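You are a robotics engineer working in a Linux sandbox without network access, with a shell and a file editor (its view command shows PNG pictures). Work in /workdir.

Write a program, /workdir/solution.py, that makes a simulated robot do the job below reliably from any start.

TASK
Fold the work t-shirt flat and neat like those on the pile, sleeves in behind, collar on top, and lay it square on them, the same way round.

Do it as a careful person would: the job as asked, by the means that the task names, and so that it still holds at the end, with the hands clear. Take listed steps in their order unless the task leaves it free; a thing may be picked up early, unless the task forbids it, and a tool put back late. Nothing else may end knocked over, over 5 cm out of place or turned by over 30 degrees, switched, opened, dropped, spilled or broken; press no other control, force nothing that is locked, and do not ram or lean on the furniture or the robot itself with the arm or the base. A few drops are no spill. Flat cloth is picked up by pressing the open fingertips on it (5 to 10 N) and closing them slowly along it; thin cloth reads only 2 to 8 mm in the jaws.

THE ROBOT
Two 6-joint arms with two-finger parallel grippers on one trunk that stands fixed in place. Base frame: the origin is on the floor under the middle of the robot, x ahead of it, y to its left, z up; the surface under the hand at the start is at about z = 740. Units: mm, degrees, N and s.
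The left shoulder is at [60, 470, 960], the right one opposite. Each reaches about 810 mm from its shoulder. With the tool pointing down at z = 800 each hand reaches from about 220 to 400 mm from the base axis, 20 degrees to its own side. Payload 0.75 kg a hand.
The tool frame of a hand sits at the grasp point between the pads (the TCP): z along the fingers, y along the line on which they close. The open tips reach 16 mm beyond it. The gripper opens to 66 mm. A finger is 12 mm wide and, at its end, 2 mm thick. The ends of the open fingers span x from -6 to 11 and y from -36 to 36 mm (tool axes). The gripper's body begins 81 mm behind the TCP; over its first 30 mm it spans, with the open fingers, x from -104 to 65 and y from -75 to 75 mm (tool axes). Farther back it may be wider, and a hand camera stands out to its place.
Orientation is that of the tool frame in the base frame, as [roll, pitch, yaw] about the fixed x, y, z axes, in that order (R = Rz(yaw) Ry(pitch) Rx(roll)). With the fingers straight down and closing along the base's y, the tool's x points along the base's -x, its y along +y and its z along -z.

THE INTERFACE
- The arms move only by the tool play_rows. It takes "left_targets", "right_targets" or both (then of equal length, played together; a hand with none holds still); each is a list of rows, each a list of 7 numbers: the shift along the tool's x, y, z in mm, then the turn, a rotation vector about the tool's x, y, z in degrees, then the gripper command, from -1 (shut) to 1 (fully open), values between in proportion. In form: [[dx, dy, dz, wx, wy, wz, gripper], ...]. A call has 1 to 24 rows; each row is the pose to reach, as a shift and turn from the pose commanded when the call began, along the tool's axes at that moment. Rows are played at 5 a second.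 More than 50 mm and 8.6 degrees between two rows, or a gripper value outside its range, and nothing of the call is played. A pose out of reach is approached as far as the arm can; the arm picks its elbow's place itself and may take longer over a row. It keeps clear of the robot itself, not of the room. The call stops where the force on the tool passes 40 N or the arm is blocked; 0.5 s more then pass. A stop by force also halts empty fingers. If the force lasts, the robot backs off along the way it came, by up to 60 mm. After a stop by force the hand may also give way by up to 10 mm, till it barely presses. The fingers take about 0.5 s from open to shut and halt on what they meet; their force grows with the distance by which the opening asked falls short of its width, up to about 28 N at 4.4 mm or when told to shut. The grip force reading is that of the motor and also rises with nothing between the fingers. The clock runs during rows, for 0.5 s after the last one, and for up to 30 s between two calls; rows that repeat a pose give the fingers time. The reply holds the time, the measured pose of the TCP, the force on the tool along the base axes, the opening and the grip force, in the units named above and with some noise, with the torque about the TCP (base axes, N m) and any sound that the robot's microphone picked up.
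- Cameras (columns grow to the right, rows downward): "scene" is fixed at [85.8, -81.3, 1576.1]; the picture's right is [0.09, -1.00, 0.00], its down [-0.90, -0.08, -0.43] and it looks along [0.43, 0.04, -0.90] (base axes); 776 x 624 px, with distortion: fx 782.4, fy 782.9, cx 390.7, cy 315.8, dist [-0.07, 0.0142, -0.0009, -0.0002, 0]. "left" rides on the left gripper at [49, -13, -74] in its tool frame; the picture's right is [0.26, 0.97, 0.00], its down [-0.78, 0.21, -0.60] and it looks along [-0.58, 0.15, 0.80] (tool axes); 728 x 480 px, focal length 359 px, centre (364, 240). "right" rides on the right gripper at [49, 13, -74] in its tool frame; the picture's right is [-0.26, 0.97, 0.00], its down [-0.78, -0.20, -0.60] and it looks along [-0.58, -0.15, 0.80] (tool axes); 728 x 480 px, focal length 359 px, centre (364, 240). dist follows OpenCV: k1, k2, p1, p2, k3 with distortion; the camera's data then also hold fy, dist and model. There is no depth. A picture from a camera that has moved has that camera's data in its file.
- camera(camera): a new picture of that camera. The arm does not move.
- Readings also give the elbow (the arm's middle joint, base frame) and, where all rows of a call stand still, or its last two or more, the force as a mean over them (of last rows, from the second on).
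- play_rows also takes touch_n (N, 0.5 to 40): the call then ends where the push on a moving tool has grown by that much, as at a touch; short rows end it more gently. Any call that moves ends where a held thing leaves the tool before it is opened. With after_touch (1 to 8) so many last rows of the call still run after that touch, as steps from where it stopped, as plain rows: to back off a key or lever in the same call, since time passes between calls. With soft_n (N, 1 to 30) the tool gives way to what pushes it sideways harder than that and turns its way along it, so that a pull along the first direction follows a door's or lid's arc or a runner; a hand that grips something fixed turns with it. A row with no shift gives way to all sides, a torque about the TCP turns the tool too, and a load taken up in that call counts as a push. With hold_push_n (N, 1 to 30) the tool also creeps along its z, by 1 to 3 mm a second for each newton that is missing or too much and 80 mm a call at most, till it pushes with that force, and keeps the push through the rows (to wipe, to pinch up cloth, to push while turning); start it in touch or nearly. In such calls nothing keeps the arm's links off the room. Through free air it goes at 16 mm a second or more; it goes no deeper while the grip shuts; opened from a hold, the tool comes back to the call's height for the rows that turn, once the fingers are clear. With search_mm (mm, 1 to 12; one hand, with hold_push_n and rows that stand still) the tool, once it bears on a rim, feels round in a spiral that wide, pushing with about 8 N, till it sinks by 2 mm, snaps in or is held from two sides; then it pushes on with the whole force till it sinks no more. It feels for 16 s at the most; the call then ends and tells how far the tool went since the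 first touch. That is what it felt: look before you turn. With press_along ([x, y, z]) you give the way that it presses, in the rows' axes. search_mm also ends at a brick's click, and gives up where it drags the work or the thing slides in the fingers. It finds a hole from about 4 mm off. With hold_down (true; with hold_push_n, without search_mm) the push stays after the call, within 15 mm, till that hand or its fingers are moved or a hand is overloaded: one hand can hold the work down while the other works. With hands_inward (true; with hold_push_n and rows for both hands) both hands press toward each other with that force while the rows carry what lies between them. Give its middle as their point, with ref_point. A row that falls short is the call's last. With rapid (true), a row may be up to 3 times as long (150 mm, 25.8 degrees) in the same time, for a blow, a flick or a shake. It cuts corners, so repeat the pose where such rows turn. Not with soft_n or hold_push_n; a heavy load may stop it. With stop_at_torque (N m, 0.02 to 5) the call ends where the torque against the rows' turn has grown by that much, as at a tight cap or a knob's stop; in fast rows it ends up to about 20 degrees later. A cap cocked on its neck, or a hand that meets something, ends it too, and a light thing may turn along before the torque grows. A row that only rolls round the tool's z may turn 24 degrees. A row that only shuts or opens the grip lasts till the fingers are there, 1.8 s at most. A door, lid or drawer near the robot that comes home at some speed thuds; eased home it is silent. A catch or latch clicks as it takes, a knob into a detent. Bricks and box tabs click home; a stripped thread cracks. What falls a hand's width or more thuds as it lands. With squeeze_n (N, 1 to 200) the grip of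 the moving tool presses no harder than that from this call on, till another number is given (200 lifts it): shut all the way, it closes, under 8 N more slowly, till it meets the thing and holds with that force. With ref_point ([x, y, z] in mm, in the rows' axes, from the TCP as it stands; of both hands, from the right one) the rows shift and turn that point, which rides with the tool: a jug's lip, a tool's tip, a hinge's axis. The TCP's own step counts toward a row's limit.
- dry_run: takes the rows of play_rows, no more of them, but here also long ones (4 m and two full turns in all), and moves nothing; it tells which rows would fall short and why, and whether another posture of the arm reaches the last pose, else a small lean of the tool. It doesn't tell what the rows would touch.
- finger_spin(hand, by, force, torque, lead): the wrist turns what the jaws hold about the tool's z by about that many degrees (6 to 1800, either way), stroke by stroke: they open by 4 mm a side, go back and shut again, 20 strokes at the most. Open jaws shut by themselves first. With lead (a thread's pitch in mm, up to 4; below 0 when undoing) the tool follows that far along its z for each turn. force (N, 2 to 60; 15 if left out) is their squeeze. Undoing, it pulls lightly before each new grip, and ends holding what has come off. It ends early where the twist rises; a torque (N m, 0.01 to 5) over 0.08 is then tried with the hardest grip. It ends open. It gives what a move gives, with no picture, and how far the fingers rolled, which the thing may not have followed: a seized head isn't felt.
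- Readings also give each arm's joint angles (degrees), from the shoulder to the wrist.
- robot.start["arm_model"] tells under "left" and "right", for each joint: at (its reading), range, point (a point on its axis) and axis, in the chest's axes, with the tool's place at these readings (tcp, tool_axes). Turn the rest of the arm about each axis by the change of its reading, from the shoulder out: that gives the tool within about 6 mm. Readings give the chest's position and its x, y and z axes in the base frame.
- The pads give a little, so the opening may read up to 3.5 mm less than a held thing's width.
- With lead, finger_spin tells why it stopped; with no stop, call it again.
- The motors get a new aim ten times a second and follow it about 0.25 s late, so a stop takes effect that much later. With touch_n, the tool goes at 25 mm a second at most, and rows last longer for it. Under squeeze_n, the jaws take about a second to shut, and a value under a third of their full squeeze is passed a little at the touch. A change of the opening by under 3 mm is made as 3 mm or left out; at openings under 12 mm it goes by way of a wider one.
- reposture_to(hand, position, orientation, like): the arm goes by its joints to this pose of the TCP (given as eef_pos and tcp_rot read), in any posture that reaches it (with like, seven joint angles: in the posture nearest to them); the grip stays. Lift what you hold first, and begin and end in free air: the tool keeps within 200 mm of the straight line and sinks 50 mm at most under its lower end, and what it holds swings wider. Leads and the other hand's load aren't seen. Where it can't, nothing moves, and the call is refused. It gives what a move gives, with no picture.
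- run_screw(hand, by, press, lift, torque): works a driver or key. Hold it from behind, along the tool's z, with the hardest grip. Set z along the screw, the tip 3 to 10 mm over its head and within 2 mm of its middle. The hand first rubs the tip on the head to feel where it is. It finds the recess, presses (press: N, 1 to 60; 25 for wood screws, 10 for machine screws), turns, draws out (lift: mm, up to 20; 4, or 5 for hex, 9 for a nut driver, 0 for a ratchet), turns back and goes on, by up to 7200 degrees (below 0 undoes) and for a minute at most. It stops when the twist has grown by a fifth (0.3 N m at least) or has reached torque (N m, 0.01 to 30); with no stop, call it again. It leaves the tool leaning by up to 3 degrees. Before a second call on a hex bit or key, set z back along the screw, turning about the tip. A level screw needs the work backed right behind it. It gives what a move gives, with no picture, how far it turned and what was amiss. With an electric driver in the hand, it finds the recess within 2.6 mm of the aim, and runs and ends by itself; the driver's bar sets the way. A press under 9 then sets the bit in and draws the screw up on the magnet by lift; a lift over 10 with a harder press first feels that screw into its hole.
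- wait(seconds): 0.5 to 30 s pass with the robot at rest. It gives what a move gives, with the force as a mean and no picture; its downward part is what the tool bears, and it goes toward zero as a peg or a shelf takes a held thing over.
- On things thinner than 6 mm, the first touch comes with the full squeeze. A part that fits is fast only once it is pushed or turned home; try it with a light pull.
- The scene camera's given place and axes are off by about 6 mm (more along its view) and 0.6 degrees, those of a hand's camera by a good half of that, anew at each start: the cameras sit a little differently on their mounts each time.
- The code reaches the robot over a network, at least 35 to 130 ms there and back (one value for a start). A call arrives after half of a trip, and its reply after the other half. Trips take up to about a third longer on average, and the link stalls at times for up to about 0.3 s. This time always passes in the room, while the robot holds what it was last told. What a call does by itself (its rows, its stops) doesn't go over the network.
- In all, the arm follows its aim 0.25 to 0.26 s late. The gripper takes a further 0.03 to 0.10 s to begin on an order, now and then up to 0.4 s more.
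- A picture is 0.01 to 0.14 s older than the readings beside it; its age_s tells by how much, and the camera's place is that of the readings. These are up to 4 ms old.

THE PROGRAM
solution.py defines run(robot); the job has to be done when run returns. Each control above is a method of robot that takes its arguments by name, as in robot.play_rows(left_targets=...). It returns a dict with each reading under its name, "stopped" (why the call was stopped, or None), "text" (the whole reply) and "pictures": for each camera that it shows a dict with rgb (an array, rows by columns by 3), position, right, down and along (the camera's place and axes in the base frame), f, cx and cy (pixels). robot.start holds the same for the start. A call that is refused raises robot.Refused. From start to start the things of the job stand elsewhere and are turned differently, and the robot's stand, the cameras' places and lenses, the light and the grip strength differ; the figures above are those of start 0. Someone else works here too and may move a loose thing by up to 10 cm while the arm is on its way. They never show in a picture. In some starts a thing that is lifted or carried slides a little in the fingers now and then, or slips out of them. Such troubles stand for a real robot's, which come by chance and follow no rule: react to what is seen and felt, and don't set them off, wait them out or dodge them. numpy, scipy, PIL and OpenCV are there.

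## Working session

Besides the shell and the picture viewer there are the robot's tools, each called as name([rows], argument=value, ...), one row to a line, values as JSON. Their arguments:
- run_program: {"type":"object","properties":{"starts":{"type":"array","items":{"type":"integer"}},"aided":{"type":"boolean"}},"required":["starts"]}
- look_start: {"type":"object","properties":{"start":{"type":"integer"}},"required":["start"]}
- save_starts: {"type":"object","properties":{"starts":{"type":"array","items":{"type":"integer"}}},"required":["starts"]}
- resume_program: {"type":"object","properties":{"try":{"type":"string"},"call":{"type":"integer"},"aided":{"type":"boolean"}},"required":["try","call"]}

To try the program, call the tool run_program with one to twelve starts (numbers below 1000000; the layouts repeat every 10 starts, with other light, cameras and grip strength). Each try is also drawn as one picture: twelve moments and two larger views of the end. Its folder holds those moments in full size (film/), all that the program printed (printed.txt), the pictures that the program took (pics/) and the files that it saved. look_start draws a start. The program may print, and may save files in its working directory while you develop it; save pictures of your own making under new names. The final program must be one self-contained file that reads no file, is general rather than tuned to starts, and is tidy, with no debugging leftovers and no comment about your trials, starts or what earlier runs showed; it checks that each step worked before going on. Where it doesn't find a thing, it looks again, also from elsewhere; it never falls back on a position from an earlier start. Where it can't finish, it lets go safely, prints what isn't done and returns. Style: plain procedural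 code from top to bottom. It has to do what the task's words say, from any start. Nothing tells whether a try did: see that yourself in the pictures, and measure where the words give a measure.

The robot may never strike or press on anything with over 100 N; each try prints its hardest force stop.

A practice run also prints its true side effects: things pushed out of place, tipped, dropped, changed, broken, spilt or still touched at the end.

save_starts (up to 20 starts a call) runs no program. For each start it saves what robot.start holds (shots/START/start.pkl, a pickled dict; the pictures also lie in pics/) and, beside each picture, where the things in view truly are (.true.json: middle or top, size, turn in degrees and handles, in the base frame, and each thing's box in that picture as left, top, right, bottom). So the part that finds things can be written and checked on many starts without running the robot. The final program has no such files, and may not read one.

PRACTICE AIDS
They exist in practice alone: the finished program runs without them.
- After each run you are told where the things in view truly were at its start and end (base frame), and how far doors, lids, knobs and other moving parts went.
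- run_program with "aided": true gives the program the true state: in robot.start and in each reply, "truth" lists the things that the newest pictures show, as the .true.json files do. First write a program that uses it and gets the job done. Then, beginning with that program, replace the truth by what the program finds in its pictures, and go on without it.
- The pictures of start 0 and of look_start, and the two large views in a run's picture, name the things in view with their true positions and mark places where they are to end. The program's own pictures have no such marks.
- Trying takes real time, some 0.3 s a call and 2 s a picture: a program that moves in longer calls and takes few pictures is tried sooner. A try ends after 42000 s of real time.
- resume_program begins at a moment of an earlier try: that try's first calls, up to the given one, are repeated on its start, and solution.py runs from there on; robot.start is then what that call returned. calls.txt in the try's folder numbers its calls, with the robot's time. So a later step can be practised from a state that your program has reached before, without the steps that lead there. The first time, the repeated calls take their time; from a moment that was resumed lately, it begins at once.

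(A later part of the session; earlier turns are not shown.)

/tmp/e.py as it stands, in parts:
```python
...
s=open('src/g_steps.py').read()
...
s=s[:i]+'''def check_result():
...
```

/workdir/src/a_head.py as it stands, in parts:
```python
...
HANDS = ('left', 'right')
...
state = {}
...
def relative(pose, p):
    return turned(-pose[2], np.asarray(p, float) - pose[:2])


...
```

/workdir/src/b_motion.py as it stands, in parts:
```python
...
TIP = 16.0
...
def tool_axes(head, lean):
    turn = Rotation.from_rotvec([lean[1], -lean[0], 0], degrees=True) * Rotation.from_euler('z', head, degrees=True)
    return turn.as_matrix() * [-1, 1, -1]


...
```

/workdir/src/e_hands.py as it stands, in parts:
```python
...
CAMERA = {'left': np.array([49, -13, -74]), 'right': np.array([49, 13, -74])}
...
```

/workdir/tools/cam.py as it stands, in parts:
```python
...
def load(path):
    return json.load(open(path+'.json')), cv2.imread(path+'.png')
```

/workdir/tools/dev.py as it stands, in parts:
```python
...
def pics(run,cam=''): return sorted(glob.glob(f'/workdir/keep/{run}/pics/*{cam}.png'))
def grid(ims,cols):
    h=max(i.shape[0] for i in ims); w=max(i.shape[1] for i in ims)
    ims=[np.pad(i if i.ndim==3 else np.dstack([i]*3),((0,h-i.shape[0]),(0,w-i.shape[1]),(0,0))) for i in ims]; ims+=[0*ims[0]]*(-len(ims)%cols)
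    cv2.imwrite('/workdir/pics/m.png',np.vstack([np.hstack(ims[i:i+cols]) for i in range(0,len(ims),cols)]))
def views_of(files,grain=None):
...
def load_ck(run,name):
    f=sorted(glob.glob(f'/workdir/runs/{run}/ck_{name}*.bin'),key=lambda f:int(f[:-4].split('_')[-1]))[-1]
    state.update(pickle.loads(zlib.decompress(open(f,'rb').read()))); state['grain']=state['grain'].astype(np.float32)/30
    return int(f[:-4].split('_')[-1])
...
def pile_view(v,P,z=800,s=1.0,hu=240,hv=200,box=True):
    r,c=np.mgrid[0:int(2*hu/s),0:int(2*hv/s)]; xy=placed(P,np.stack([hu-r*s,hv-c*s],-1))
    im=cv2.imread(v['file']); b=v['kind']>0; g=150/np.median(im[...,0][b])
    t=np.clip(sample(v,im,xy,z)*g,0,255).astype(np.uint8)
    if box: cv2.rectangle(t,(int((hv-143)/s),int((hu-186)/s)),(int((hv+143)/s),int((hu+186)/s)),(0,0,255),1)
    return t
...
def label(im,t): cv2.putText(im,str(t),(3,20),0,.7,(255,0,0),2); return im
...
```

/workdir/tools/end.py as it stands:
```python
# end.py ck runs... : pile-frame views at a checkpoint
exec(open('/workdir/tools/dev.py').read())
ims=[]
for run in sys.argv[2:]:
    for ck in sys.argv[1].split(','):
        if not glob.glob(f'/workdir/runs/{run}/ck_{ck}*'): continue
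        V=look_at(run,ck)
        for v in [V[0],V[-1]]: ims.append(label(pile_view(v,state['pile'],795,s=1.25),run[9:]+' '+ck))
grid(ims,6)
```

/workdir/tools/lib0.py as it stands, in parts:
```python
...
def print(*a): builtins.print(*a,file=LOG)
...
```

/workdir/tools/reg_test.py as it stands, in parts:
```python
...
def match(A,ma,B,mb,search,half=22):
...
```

View /workdir/runs/055_start79/film.png

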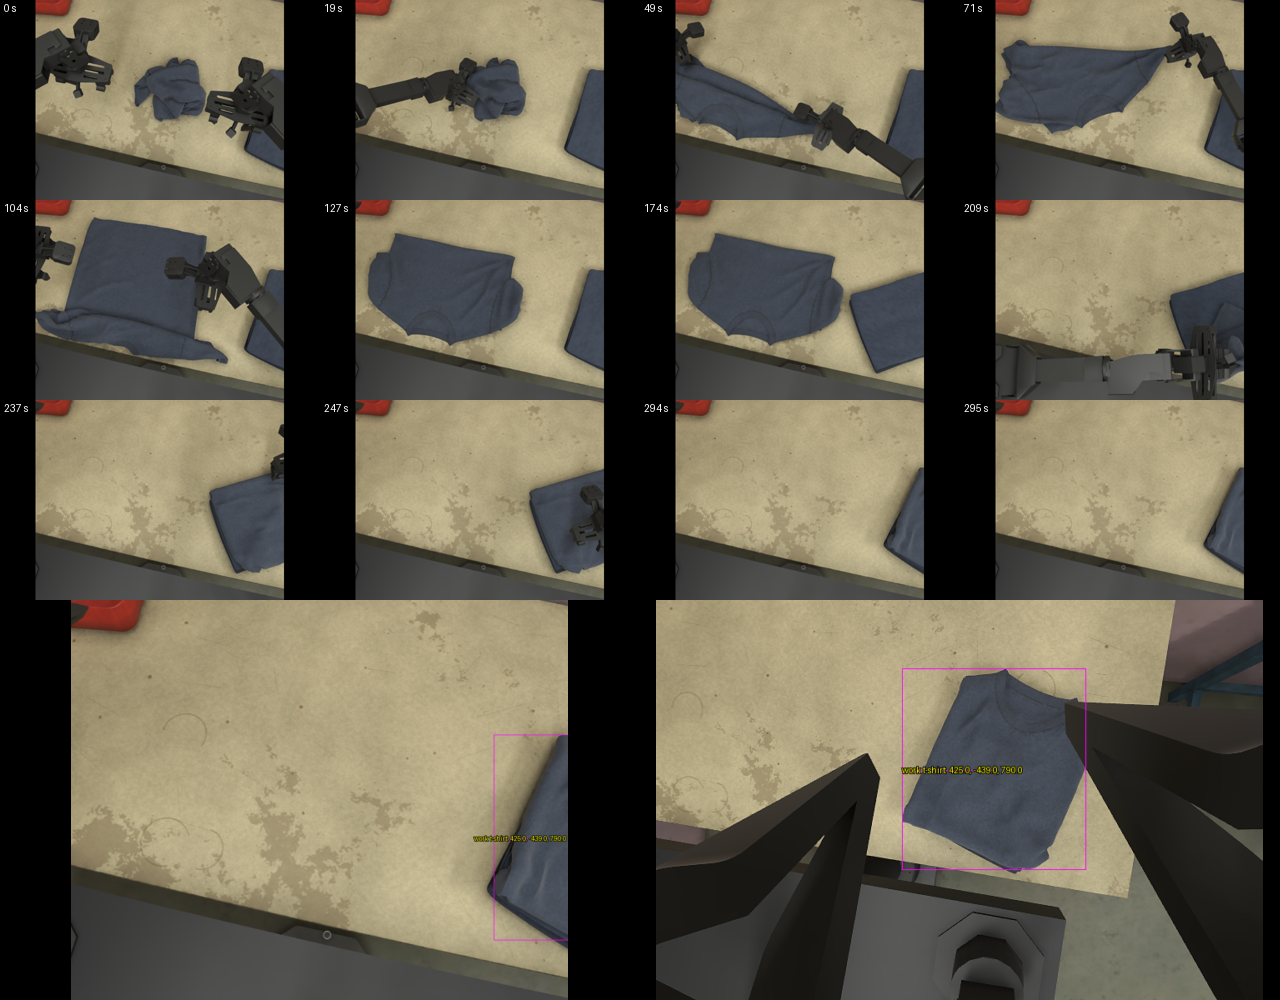

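```bash
cd /workdir && ls shots | head -30; for s in 0 1 2 3 4 5 6 7 8 9; do python3 -c "
import json,glob
f=glob.glob('shots/$s/pics/*scene*.true.json')[0]
d=json.load(open(f)); d=d if isinstance(d,list) else d.get('things',d)
for t in d:
    if 'shirt' in t['name']: print($s,{k:v for k,v in t.items() if k not in ('own_corners','corners','box')} if $s==0 else (t['name'],t.get('size')))
"; done; grep -hE "REPORT|VERDICT|^PAT" runs/055_start{76,79,81}/log.txt | cut -c1-200
```

```text
0
1
10
11
12
13
14
15
16
17
18
19
2
3
4
5
6
7
8
9
0 {'name': 'work t-shirt', 'centre': [479.0, -78.0, 782.0], 'top_z': 869.0, 'lies_open': 0.13, 'neck': [506.0, -73.0, 748.0]}
0 {'name': 'folded work shirt', 'centre': [501.0, -427.0, 769.0], 'size': [286.0, 372.0, 20.0], 'yaw': -69.0, 'tilt': 0, 'foot_top_z': [760.0, 779.0]}
1 ('work t-shirt', None)
1 ('folded work shirt', [286.0, 372.0, 20.0])
1 ('folded work shirt', [286.0, 372.0, 20.0])
2 ('work t-shirt', None)
2 ('folded work shirt', [286.0, 372.0, 20.0])
2 ('folded work shirt', [286.0, 372.0, 20.0])
3 ('work t-shirt', None)
3 ('folded work shirt', [286.0, 372.0, 20.0])
3 ('folded work shirt', [286.0, 372.0, 20.0])
4 ('work t-shirt', None)
4 ('folded work shirt', [286.0, 372.0, 20.0])
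4 ('folded work shirt', [286.0, 372.0, 20.0])
5 ('work t-shirt', None)
5 ('folded work shirt', [286.0, 372.0, 20.0])
5 ('folded work shirt', [286.0, 372.0, 20.0])
6 ('work t-shirt', None)
6 ('folded work shirt', [286.0, 372.0, 20.0])
6 ('folded work shirt', [286.0, 372.0, 20.0])
7 ('work t-shirt', None)
7 ('folded work shirt', [286.0, 372.0, 20.0])
7 ('folded work shirt', [286.0, 372.0, 20.0])
8 ('work t-shirt', None)
8 ('folded work shirt', [286.0, 372.0, 20.0])
8 ('folded work shirt', [286.0, 372.0, 20.0])
9 ('work t-shirt', None)
9 ('folded work shirt', [286.0, 372.0, 20.0])
9 ('folded work shirt', [286.0, 372.0, 20.0])
REPORT corners [[141, 132], [-181, 124], [-170, -162], [148, -158]] neck [166.9 -11.6] own [[124, 90], [101, -37], [24, 25], [-2, -29]] top 832.0
PAT -150 -85 828.0
PAT -150 0 829.0
PAT -150 85 828.0
PAT -70 108 828.0
PAT 60 108 828.0
PAT 60 -108 828.0
PAT -40 -108 828.0
PAT -120 -112 825.0
PAT -80 -55 826.0
PAT 30 -40 825.0
VERDICT [-175.8 -166.6] [184.9 148.7]
REPORT corners [[140, 133], [-181, 126], [-170, -165], [148, -158]] neck [166.9 -11.6] own [[124, 90], [101, -37], [24, 25], [-2, -29]] top 825.0
REPORT corners [[29, 80], [-183, -150], [31, -352], [252, -122]] neck [162.4  -4.9] own [[59, 37], [133, -68], [34, -78], [54, -136]] top 823.0
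REPORT corners [[144, 143], [-178, 132], [-144, -147], [155, -140]] neck [177.6  -1.3] own [[99, 59], [108, -38], [13, 33], [21, -31]] top 832.0
PAT -150 -85 829.0
PAT -150 0 829.0
PAT -150 85 826.0
PAT -70 108 825.0
PAT 60 108 825.0
PAT 60 -108 825.0
PAT -40 -108 825.0
PAT -120 -112 825.0
PAT -80 -55 825.0
PAT 30 -40 825.0
VERDICT [-177.4 -155.1] [189.2 149.6]
REPORT corners [[144, 143], [-178, 135], [-145, -150], [155, -140]] neck [177.6  -1.3] own [[99, 59], [108, -38], [13, 33], [21, -32]] top 825.0
REPORT corners [[79, 113], [-207, -37], [-50, -278], [215, -138]] neck [173.2  -2.3] own [[75, 17], [128, -66], [10, -44], [46, -99]] top 827.0
REPORT corners [[136, 137], [-196, 131], [-218, -145], [118, -144]] neck [160.5 -18.8] own [[80, 39], [71, -58], [-48, 25], [29, -39]] top 819.0
PAT -150 -85 819.0
PAT -150 0 819.0
PAT -150 85 815.0
PAT -70 108 815.0
PAT 60 108 815.0
PAT 60 -108 815.0
PAT -40 -108 815.0
PAT -120 -112 815.0
PAT -80 -55 815.0
PAT 30 -40 815.0
VERDICT [-215.4 -158.8] [189.1 148.8]
REPORT corners [[136, 137], [-195, 132], [-218, -146], [119, -147]] neck [159.8 -19.6] own [[81, 39], [71, -58], [-48, 25], [29, -39]] top 815.0
REPORT corners [[90, 615], [-305, 645], [-221, 177], [140, 301]] neck [-131.7  441.3] own [[81, 269], [105, 558], [-299, 639], [-59, 213]] top 804.0
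```

```bash
cd /workdir && cat > /tmp/p.py <<'EOF'
exec(open('/workdir/tools/dev.py').read())
ims=[]
for run in ['055_start76','055_start79','054_start72']:
    n=load_ck(run,'ready')
    lines=open(f'/workdir/runs/{run}/log.txt').read().split('\n'); L=[(i,l.split()) for i,l in enumerate(lines) if re.match(r' #\d+ picture',l)]
    F=pics(run)[-len(L):]
    k=[k for k,(i,l) in enumerate(L) if int(l[0][1:])>n and l[2]=='left' and ' 960 ' in lines[i-1]][0]
    V=views_of(F[k:k+2],state['grain'])+views_of([F[k-2]],state['grain'])
    print(run,state['pile'],state['true_pile'])
    for v in V:
        print(relative(state['pile'],v['position'][:2]),v['position'][2])
        ims.append(pile_view(v,state['pile'],773,s=.8))
grid(ims,3)
EOF
python3 /tmp/p.py
```

```text
055_start76 [ 442.5 -307.2  -59.5] [[ 456. -343.  -53.]
 [ 471. -341.  -52.]]
[-174.7  129.3] 1056.373381128507
[157.2 105.2] 1025.9865592060787
[  80.7 -107. ] 1413.136652252363
055_start79 [ 436.7 -318.   -59.5] [[ 477. -385.  -47.]
 [ 487. -383.  -48.]]
[-185.   128.7] 1042.422466472212
[155.7 111.5] 1022.8931561201763
[ 75.  -85.5] 1402.8877163821594
054_start72 [ 459.7 -293.7  -56.2] [[ 400. -390.  -11.]
 [ 396. -387.  -11.]]
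[-164.2  125.4] 1049.7840644697935
[155.9  86.1] 1032.0992481669612
[  91.3 -144.8] 1420.3206575584684
```

View /workdir/pics/m.png

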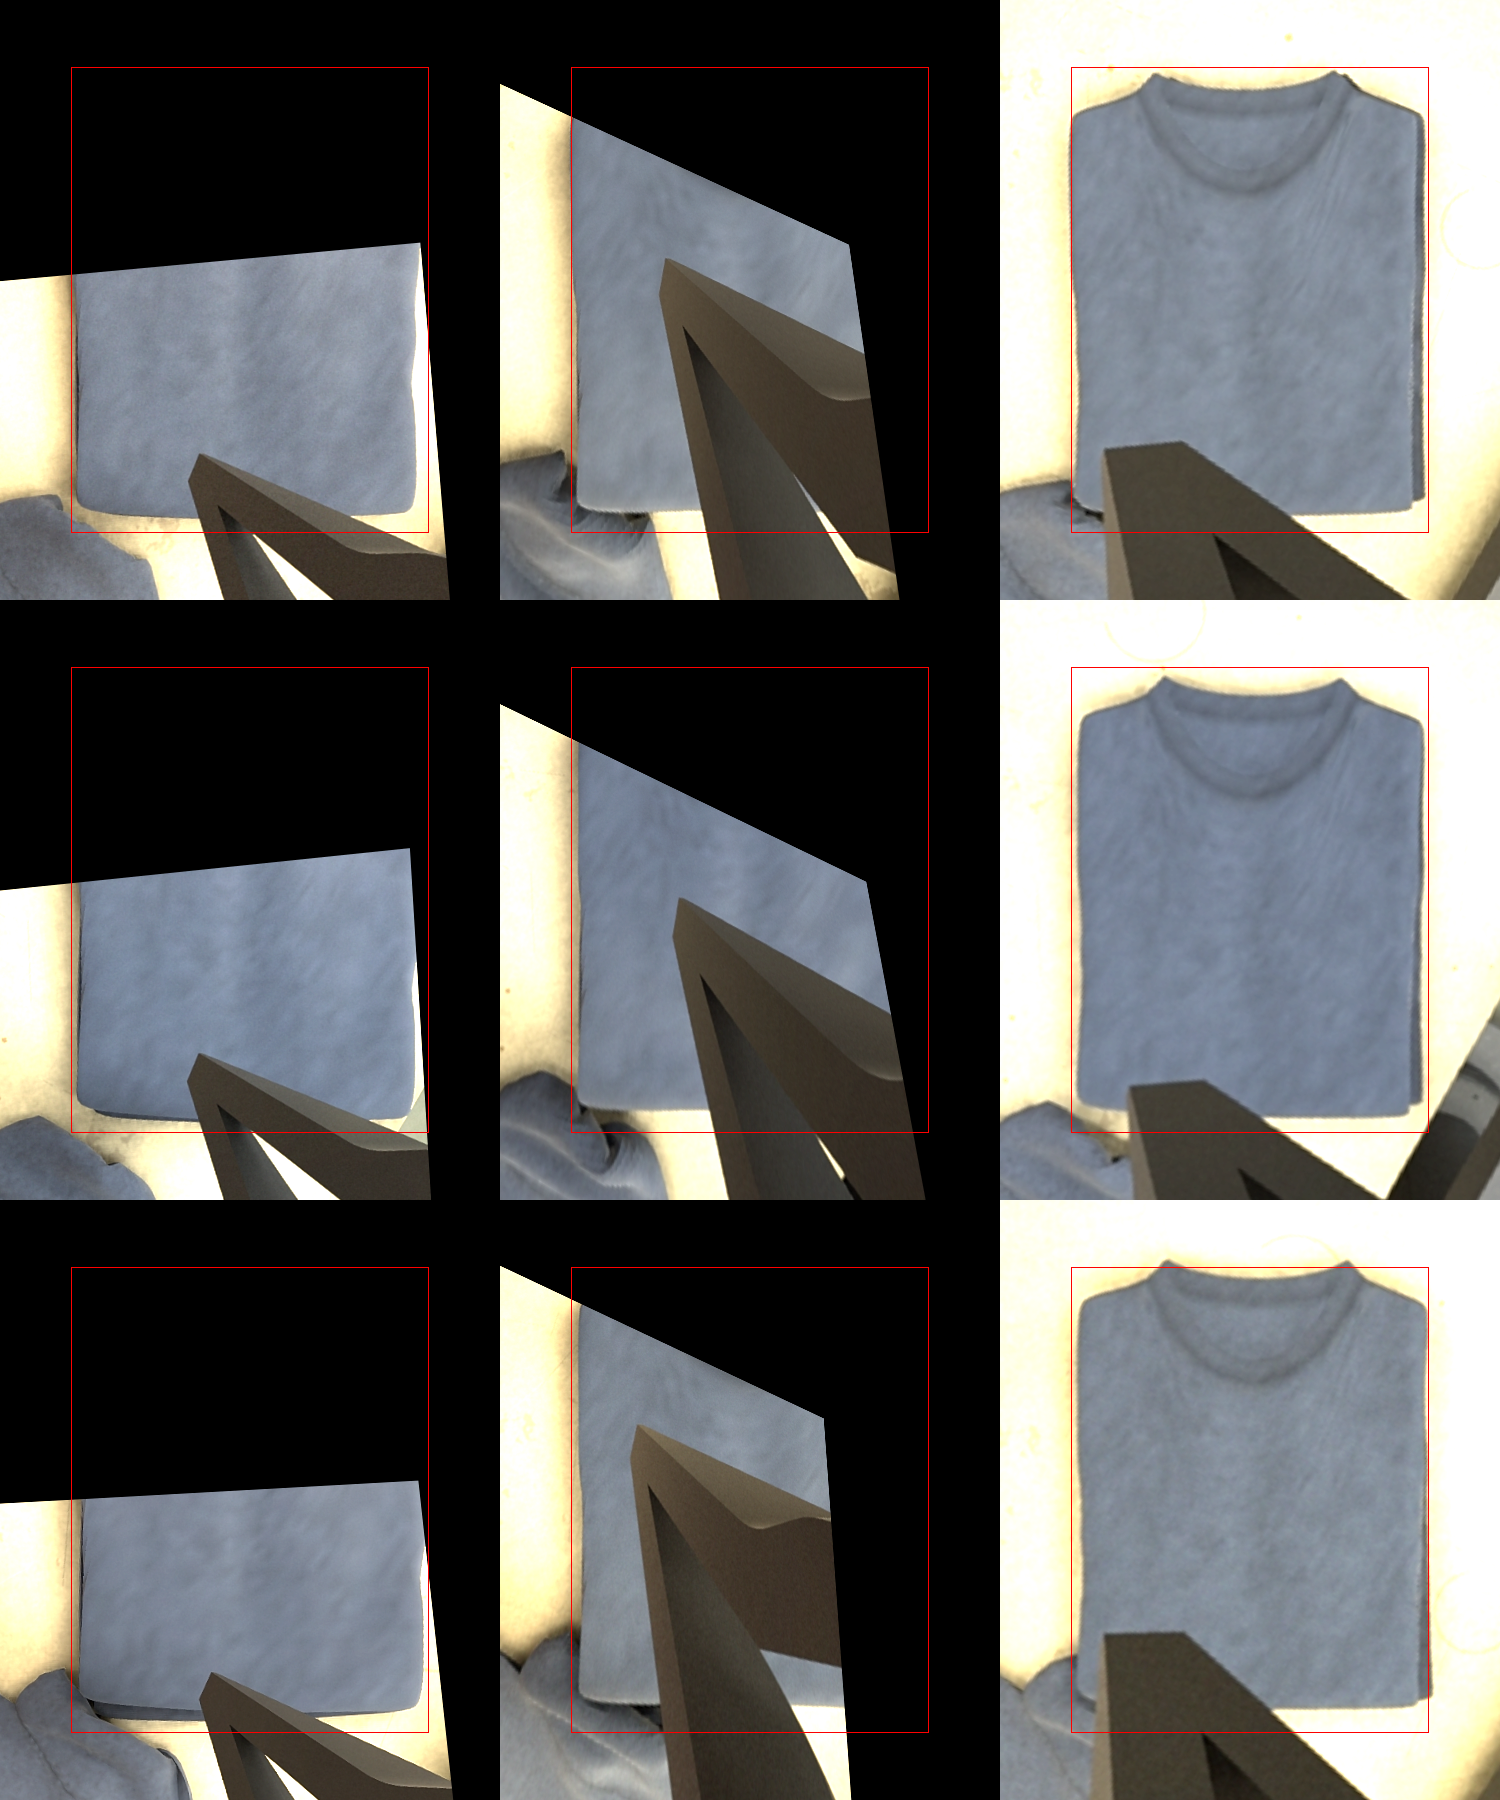

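```bash
cd /workdir && python3 tools/end.py laid,patted,home 055_start76 055_start79 055_start81; grep -hE "REPORT|^widths .* .* |^half" runs/054_start*/log.txt | cut -c1-200
```

```text
half [ 247.   198.  -182.3] direction 179.32 length 365.42 skew -1.64 wavy 1.35
half [ 247.   198.  -182.3] direction 179.37 length 365.46 skew -1.69 wavy 1.43
widths 6.6 6.6 267.54
REPORT corners [[122, -35], [-79, 3], [-163, -181], [159, -203]] neck [ 148.6 -188.6] own [[105, -131], [122, -35], [17, 48], [25, -103]] top 1080.0
REPORT corners [[135, 144], [-198, 124], [-177, -144], [159, -129]] neck [167.7   2.5] own [[95, 48], [122, -33], [15, 47], [20, -31]] top 824.0
half [ 246.  201. -180.] direction 179.47 length 369.13 skew 0.53 wavy 2.55
half [ 245.   200.  -179.2] direction 179.52 length 370.37 skew 1.23 wavy 2.57
widths 6.5 6.1 262.63
REPORT corners [[20, 46], [-186, -119], [-142, -195], [189, -189]] neck [ 161.1 -179.7] own [[104, -136], [107, -45], [40, 28], [-11, -126]] top 1082.0
REPORT corners [[134, 144], [-200, 117], [-154, -171], [159, -143]] neck [167.9  16.2] own [[101, 88], [110, -43], [42, 29], [-15, -27]] top 820.0
half [ 259.   191.  -180.7] direction 181.38 length 371.21 skew -2.12 wavy 2.63
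half [ 267.   184.  -177.8] direction 181.47 length 363.68 skew 0.74 wavy 1.88
widths 6.6 7.0 269.32
REPORT corners [[60, -23], [-173, -74], [-198, -191], [167, -164]] neck [ 154.8 -146.9] own [[86, -117], [61, -35], [-13, 35], [6, -103]] top 1084.0
REPORT corners [[131, 138], [-213, 137], [-211, -149], [127, -132]] neck [151.9  16.1] own [[77, 64], [61, -34], [-12, 36], [7, -17]] top 812.0
half [ 249.   189.  -180.7] direction 179.1 length 376.37 skew 0.16 wavy 3.15
half [ 249.   189.  -180.7] direction 179.04 length 376.35 skew 0.21 wavy 3.32
widths 5.5 6.7 260.0
REPORT corners [[-48, 37], [-203, -161], [114, -196], [165, -178]] neck [ 135.7 -185.9] own [[87, -137], [50, -42], [-25, 24], [0, -120]] top 1085.0
REPORT corners [[129, 153], [-203, 122], [-202, -157], [133, -139]] neck [154.4   8.2] own [[92, 74], [52, -32], [-27, 22], [4, -24]] top 821.0
half [ 276.   179.  -178.5] direction 179.63 length 336.9 skew 1.9 wavy 2.79
half [ 298.   173.  -176.9] direction 180.65 length 335.58 skew 2.4 wavy 2.29
half [ 264.   218.  -181.5] direction 181.34 length 360.76 skew -2.89 wavy 1.89
half [ 265.   219.  -182.3] direction 181.38 length 359.82 skew -3.67 wavy 1.91
widths 6.3 5.7 273.18
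REPORT corners [[102, -42], [-50, 39], [-183, -190], [153, -206]] neck [ 150.4 -181. ] own [[107, -126], [102, -42], [-22, 29], [28, -106]] top 1086.0
REPORT corners [[140, 150], [-180, 131], [-174, -152], [136, -137]] neck [161.3  -6.7] own [[111, 56], [100, -34], [-20, 31], [31, -28]] top 837.0
half [ 256.  187. -180.] direction 181.73 length 358.08 skew -1.73 wavy 4.52
half [ 262.  183. -177.] direction 181.9 length 352.35 skew 1.07 wavy 4.65
widths 6.3 6.5 275.0
REPORT corners [[111, -32], [-72, -15], [-172, -193], [169, -190]] neck [ 152.2 -178.5] own [[133, -143], [110, -39], [-6, 11], [-7, -131]] top 1082.0
REPORT corners [[115, 145], [-191, 111], [-160, -169], [139, -146]] neck [155.   14.6] own [[122, 84], [109, -25], [-7, 11], [-2, -25]] top 823.0
```

View /workdir/pics/m.png

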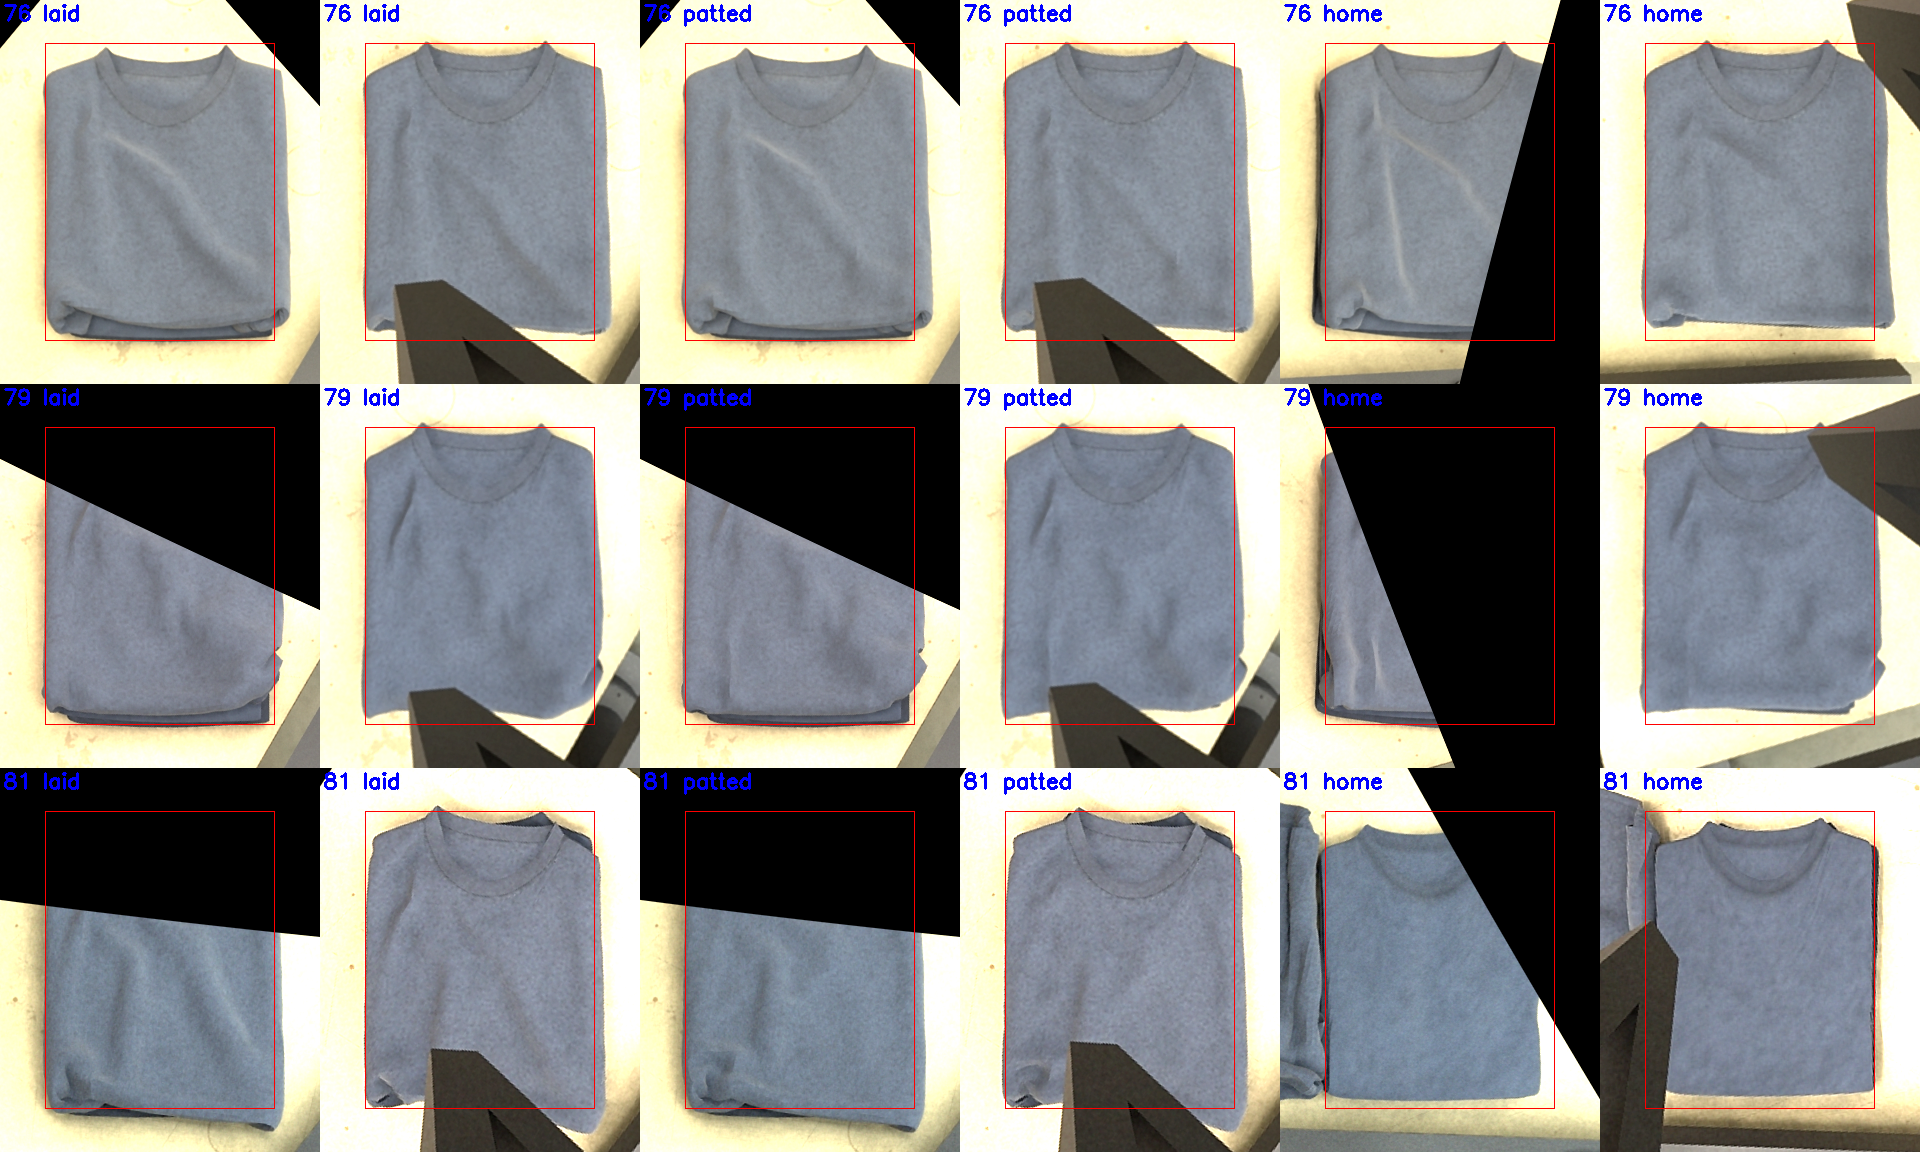

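```bash
cd /workdir && cat > /tmp/p.py <<'EOF'
exec(open('/workdir/tools/dev.py').read())
for run in ['054_start69','054_start70','054_start71','054_start72','054_start75','054_start78','055_start76','055_start79','055_start81']:
    n=load_ck(run,'ready')
    lines=open(f'/workdir/runs/{run}/log.txt').read().split('\n'); L=[(i,l.split()) for i,l in enumerate(lines) if re.match(r' #\d+ picture',l)]
    F=pics(run)[-len(L):]
    k=[k for k,(i,l) in enumerate(L) if int(l[0][1:])>n and l[2]=='left' and ' 960 ' in lines[i-1]][0]
    print(run,state['pile'])
    for kk in (k,k+2):
      out=[]
      for j,h in enumerate(HANDS):
        views_of([F[kk+j]],state['grain'])
        l=lines[L[kk][0]-2+j]; s=np.array(re.search(r'\[(.*?)\]',l)[1].split(),float); e=np.array(re.search(r'err \[(.*?)\]',l)[1].split(),float)
        turn,sh=np.split(state['change'][h],2); tt=tool_axes(s[3],s[4:6])@([0,0,TIP]-CAMERA[h])
        out+=[h[0],sh+Rotation.from_rotvec(turn,degrees=True).apply(tt)-tt,e]
      print('   ',*out)
    i0=L[k][0]
    for l in lines[i0:]:
        if l.startswith('REPORT') and float(l.split()[-1])<900: print('   ',l); break
EOF
python3 /tmp/p.py; sed -n '/CHECKPOINT ready/,/CHECKPOINT laid/p' runs/055_start81/log.txt | grep -v TRUE | cut -c1-120
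```

```text
054_start69 [ 442.8 -316.9  -59.4]
    l [-12.5  -7.6  -3. ] [ -5.   1. -14.] r [-12.    5.   -3.5] [ 0. -3. -2.]
    l [-11.8  -4.5  -1.4] [-2.  1. -8.] r [  3.7 -22.8  -7.2] [-2.  5.  5.]
    REPORT corners [[135, 144], [-198, 124], [-177, -144], [159, -129]] neck [167.7   2.5] own [[95, 48], [122, -33], [15, 47], [20, -31]] top 824.0
054_start70 [ 439.2 -306.1  -56.7]
    l [-8.3 16.8 -0.7] [ -5.   2. -14.] r [-2.5 11.2  5.2] [ 0.  1. -4.]
    l [-6.8 19.6  0.7] [ -2.   2. -11.] r [-15.2  12.4   5.1] [0. 2. 1.]
    REPORT corners [[134, 144], [-200, 117], [-154, -171], [159, -143]] neck [167.9  16.2] own [[101, 88], [110, -43], [42, 29], [-15, -27]] top 820.0
054_start71 [ 447.1 -298.4  -48.8]
    l [-2.4 -1.4 -1.5] [ 4. -1. -2.] r [-0.  -0.6  0.2] [-2. -1. -1.]
    l [-3.  -9.9  3.7] [ 1. -1.  0.] r [  5.6 -13.6  -2. ] [0. 2. 7.]
    REPORT corners [[131, 138], [-213, 137], [-211, -149], [127, -132]] neck [151.9  16.1] own [[77, 64], [61, -34], [-12, 36], [7, -17]] top 812.0
054_start72 [ 459.7 -293.7  -56.2]
    l [ 1.7 -6.7  6.2] [ 1.  3. -5.] r [-3.3 -5.8  2.3] [-1.  0. -2.]
    l [ -0.1 -11.7   4.3] [4. 4. 5.] r [ 6.  -4.1  4.3] [-3.  2.  6.]
    REPORT corners [[129, 153], [-203, 122], [-202, -157], [133, -139]] neck [154.4   8.2] own [[92, 74], [52, -32], [-27, 22], [4, -24]] top 821.0
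054_start75 [ 442.1 -318.1  -53.7]
    l [-4.5 -0.8  9.5] [ -2.   5. -12.] r [-1.5  8.7  0.2] [-1.  0.  0.]
    l [-12.    3.1   2.9] [ 1.  6. -7.] r [-3.5  7.4 -3.8] [  0.   4. -17.]
    REPORT corners [[140, 150], [-180, 131], [-174, -152], [136, -137]] neck [161.3  -6.7] own [[111, 56], [100, -34], [-20, 31], [31, -28]] top 837.0
054_start78 [ 466.  -304.4  -50.5]
    l [-1.3  8.9  8.7] [ -1.   2. -12.] r [ 2.3 16.   2. ] [ 0. -1.  1.]
    l [-1.3  6.3 10. ] [ -3.  -3. -10.] r [-3.9 15.5  3. ] [0. 2. 5.]
    REPORT corners [[115, 145], [-191, 111], [-160, -169], [139, -146]] neck [155.   14.6] own [[122, 84], [109, -25], [-7, 11], [-2, -25]] top 823.0
055_start76 [ 442.5 -307.2  -59.5]
    l [2.8 1.5 3. ] [1. 1. 4.] r [ 1.3  4.7 -1.9] [ 1.  0. -4.]
    l [-0.8 -2.6  1.8] [ 0. -4.  5.] r [ 6.5 -3.3 -1.5] [0. 1. 5.]
    REPORT corners [[141, 132], [-181, 124], [-170, -162], [148, -158]] neck [166.9 -11.6] own [[124, 90], [101, -37], [24, 25], [-2, -29]] top 832.0
055_start79 [ 436.7 -318.   -59.5]
    l [-1.6  6.  -6. ] [2. 2. 0.] r [ 2.1 12.4 -2.8] [-1. -1. -3.]
    l [-2.   0.3  0.3] [ 1. -1.  1.] r [  7.2 -16.1  -7.7] [-3.  0.  1.]
    REPORT corners [[144, 143], [-178, 132], [-144, -147], [155, -140]] neck [177.6  -1.3] own [[99, 59], [108, -38], [13, 33], [21, -31]] top 832.0
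055_start81 [ 457.3 -292.9  -51.6]
    l [ -7.1 -13.3  -0. ] [5. 3. 3.] r [-2.  -6.6  0.8] [-2. -4. -7.]
    l [ -2.1 -16.8   5.6] [2. 2. 1.] r [ 11.2 -25.   -0.4] [ 2. -6. -7.]
    REPORT corners [[136, 137], [-196, 131], [-218, -145], [118, -144]] neck [160.5 -18.8] own [[80, 39], [71, -58], [-48, 25], [29, -39]] top 819.0
CHECKPOINT ready 123
 #124 t219.4 l [ 380  260 1320  135   33  -22] err [-2  2 -1] F [-3  3 -6] w 66.0 0.0
 #124 t219.4 r [ 400 -420 1330 -160   38    6] err [-1 -3 -6] F [-3  0 -6] w 65.9 0.1
 #125 picture scene
 #126 picture left
 #127 picture right
pile [ 457.3 -292.9  -51.6] 0.71
 #128 t222.5 l [ 390  470 1290  165   30    0] err [ 2  3 -3] F [ 4 -1  5] w 66.0 0.1
 #129 picture left
collar [ 268.   177.  -176.9] 0.32
half [ 268.   177.  -176.9] length 370.66 skew -2.14
 #130 t227.9 l [ 407 -116 1010  112   19  -33] err [ 6  4 -2] F [-6 10 -2] w 66.0 0.0
 #130 t227.9 r [ 580 -336 1010  118    0    0] err [-2 -4 -7] F [-9 -3 -4] w 65.9 0.0
 #131 t229.2 l [450 -82 960 116  18 -26] err [5 3 3] F [0 0 2] w 66.0 0.0
 #131 t229.2 r [ 624 -302  960  118    8    2] err [-2 -4 -7] F [-10  -3  -3] w 65.9 0.1
 #132 picture left
reading error left [ -7.2 -13.6  -0. ] [ 0.5 -3.5 -0.3]
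 #133 picture right
reading error right [-1.9 -6.6  0. ] [ 3.4  4.8 -0.3]
 #134 t232.3 l [ 480  200 1050    0    0    0] err [  2  -3 -14] F [ 2 -2  1] w 66.0 0.1
 #134 t232.3 r [ 400 -250 1050   30    0    0] err [ 4 -2 -9] F [6 3 2] w 65.9 0.1
 #135 t233.9 l [623  66 952 -23  36 -15] err [-2  4 -7] F [-8  7 -2] w 66.0 0.0
 #135 t233.9 r [383  41 955  -5  22   0] err [ -1  -7 -10] F [-4 -9 -1] w 65.9 0.1
 #136 t235.3 l [623  66 902 -23  36 -15] err [2 2 1] F [ 1 -1  2] w 66.0 0.0
 #136 t235.3 r [383  41 905  -5  21  -2] err [ 2 -6 -7] F [-2 -3  0] w 65.9 0.0
 #137 picture left
reading error left [ -2.1 -16.8   0. ] [ 0.5 -3.2 -1.9]
 #138 picture right
reading error right [ 11.2 -25.1  -0. ] [-0.6  4.9 -2.6]
 #139 t237.6 l [625  83 787 -21  33 -16] err [ 1 -1  0] F [ 1 -1  2] w 66.0 0.1
 #139 t237.6 r [372  66 790  -2  26  -1] err [ 3 -7 -6] F [-2 -4  2] w 65.9 0.0
 #140 t238.8 l [624  84 752 -21  33 -16] err [ 3 -1  8] F [-6  5  8] w 66.0 0.0
 #140 t238.8 r [369  73 761  -2  26  -1] err [ 8 -7  4] F [-3 -7  9] w 65.5 0.0
pinch left miss [ 2.  -0.5  7.7]
pinch right miss [ 4.9 -0.3 10.1]
 #141 t241.3 l [625  83 752 -21  33 -16] err [ 3 -1  8] F [-6  4  7] w 5.4 23.4
 #141 t241.3 r [371  72 761  -2  26  -1] err [ 6 -2  4] F [2 4 9] w 6.5 17.3
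 #142 t242.2 l [625  83 770 -21  33 -16] err [  1   1 -10] F [ 8 -6  0] w 5.3 24.1
 #142 t242.2 r [371  72 779  -2  26  -1] err [  4  -6 -14] F [4 5 1] w 6.4 16.2
widths 5.3 6.4 262.34
 #143 t243.2 l [625  83 830 -21  33 -16] err [ -3   3 -21] F [ 7 -6 -3] w 5.3 23.8
 #143 t243.2 r [371  72 839  -2  26  -1] err [  1 -10 -29] F [ 1  1 -4] w 6.3 16.4
 #144 t248.2 l [ 500   75 1280   80   51  -31] err [-1 -4 -4] F [-4  4 -5] w 5.1 24.1
 #144 t248.2 r [ 500 -175 1280   80   47   14] err [  0   8 -14] F [4 5 4] w 6.0 15.3
 #145 t250.7 l [ 446  -63 1269  117   43  -59] err [  7  -2 -11] F [ 5 -5  2] w 5.0 24.2
 #145 t250.7 r [ 591 -283 1274  118   49   17] err [-7 18 -7] F [-10   2  -5] w 6.0 15.7
CHECKPOINT hang 145
 #146 t253.7 l [ 258 -216 1068   97   15  -52] err [10  0 -7] F [ 1 -2  0] w 4.8 23.8
 #146 t253.7 r [ 395 -443 1075  118    0    0] err [ 0  4 -5] F [4 3 2] w 5.8 15.3
 #147 t257.5 l [463 -62 808 118  13 -17] err [-3 -4  0] F [-6  8  2] w 5.0 24.2
 #147 t257.5 r [ 612 -271  809  118    0    0] err [-6 -2 -3] F [-12  -3   6] w 6.5 16.5
 #148 t259.6 l [463 -62 928 118  16 -22] err [  0   2 -25] F [ 5 -7 -3] w 65.6 0.1
 #148 t259.6 r [ 612 -271  929  118    5    2] err [ -3  -1 -24] F [ 0  0 -2] w 65.9 0.0
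 #149 t264.0 l [ 380  260 1320  135   33  -22] err [ 0 -3 -5] F [-1  0 -5] w 65.6 0.0
 #149 t264.0 r [ 400 -420 1330 -160   38    6] err [ 1  1 -6] F [-1  0 -4] w 65.9 0.1
 #150 picture scene
 #151 picture left
 #152 picture right
REPORT corners [[136, 137], [-196, 131], [-218, -145], [118, -144]] neck [160.5 -18.8] own [[80, 39], [71, -58], [-48, 2
CHECKPOINT laid 152
```

```bash
cd /workdir && cat > /tmp/p.py <<'EOF'
exec(open('/workdir/tools/dev.py').read())
ims=[]
for run in ['054_start69','054_start70','054_start71','054_start72','054_start75','054_start78']:
    n=load_ck(run,'hang')
    lines=open(f'/workdir/runs/{run}/log.txt').read().split('\n'); L=[(i,l.split()) for i,l in enumerate(lines) if re.match(r' #\d+ picture',l)]
    F=pics(run)[-len(L):]
    for k,(i,l) in enumerate(L):
        if n-2<=int(l[0][1:])<n+5 and l[2]=='scene': ims.append(label(cv2.resize(np.clip(cv2.imread(F[k])*1.5,0,255).astype(np.uint8),None,fx=.6,fy=.6),run[9:]+l[0]))
grid(ims,4)
EOF
python3 /tmp/p.py; ls runs | tail -40 | tr '\n' ' '; ls keep | tr '\n' ' '
```

```text
048_start42 048_start43 049_start44 049_start45 049_start51 049_start52 049_start53 050_start46 050_start47 050_start48 050_start49 050_start50 050_start61 051_start54 051_start55 051_start56 051_start57 051_start58 051_start62 052_start63 052_start64 052_start65 052_start66 052_start67 052_start68 053_start56 054_start69 054_start70 054_start71 054_start72 054_start73 054_start75 054_start78 055_start74 055_start76 055_start77 055_start79 055_start80 055_start81 055_start83 046_start36 047_start37 048_start40 048_start41 048_start42 048_start43 049_start44 049_start45 049_start51 049_start52 049_start53 050_start46 050_start47 050_start48 050_start49 050_start50 050_start61 051_start54 051_start55 051_start56 051_start57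 051_start58 051_start62 052_start63 052_start64 052_start65 052_start66 052_start67 052_start68 053_start56 054_start69 054_start70 054_start71 054_start72 054_start73 054_start75 054_start78 055_start74 055_start76 055_start77 055_start79 055_start80 055_start81 055_start83 
```

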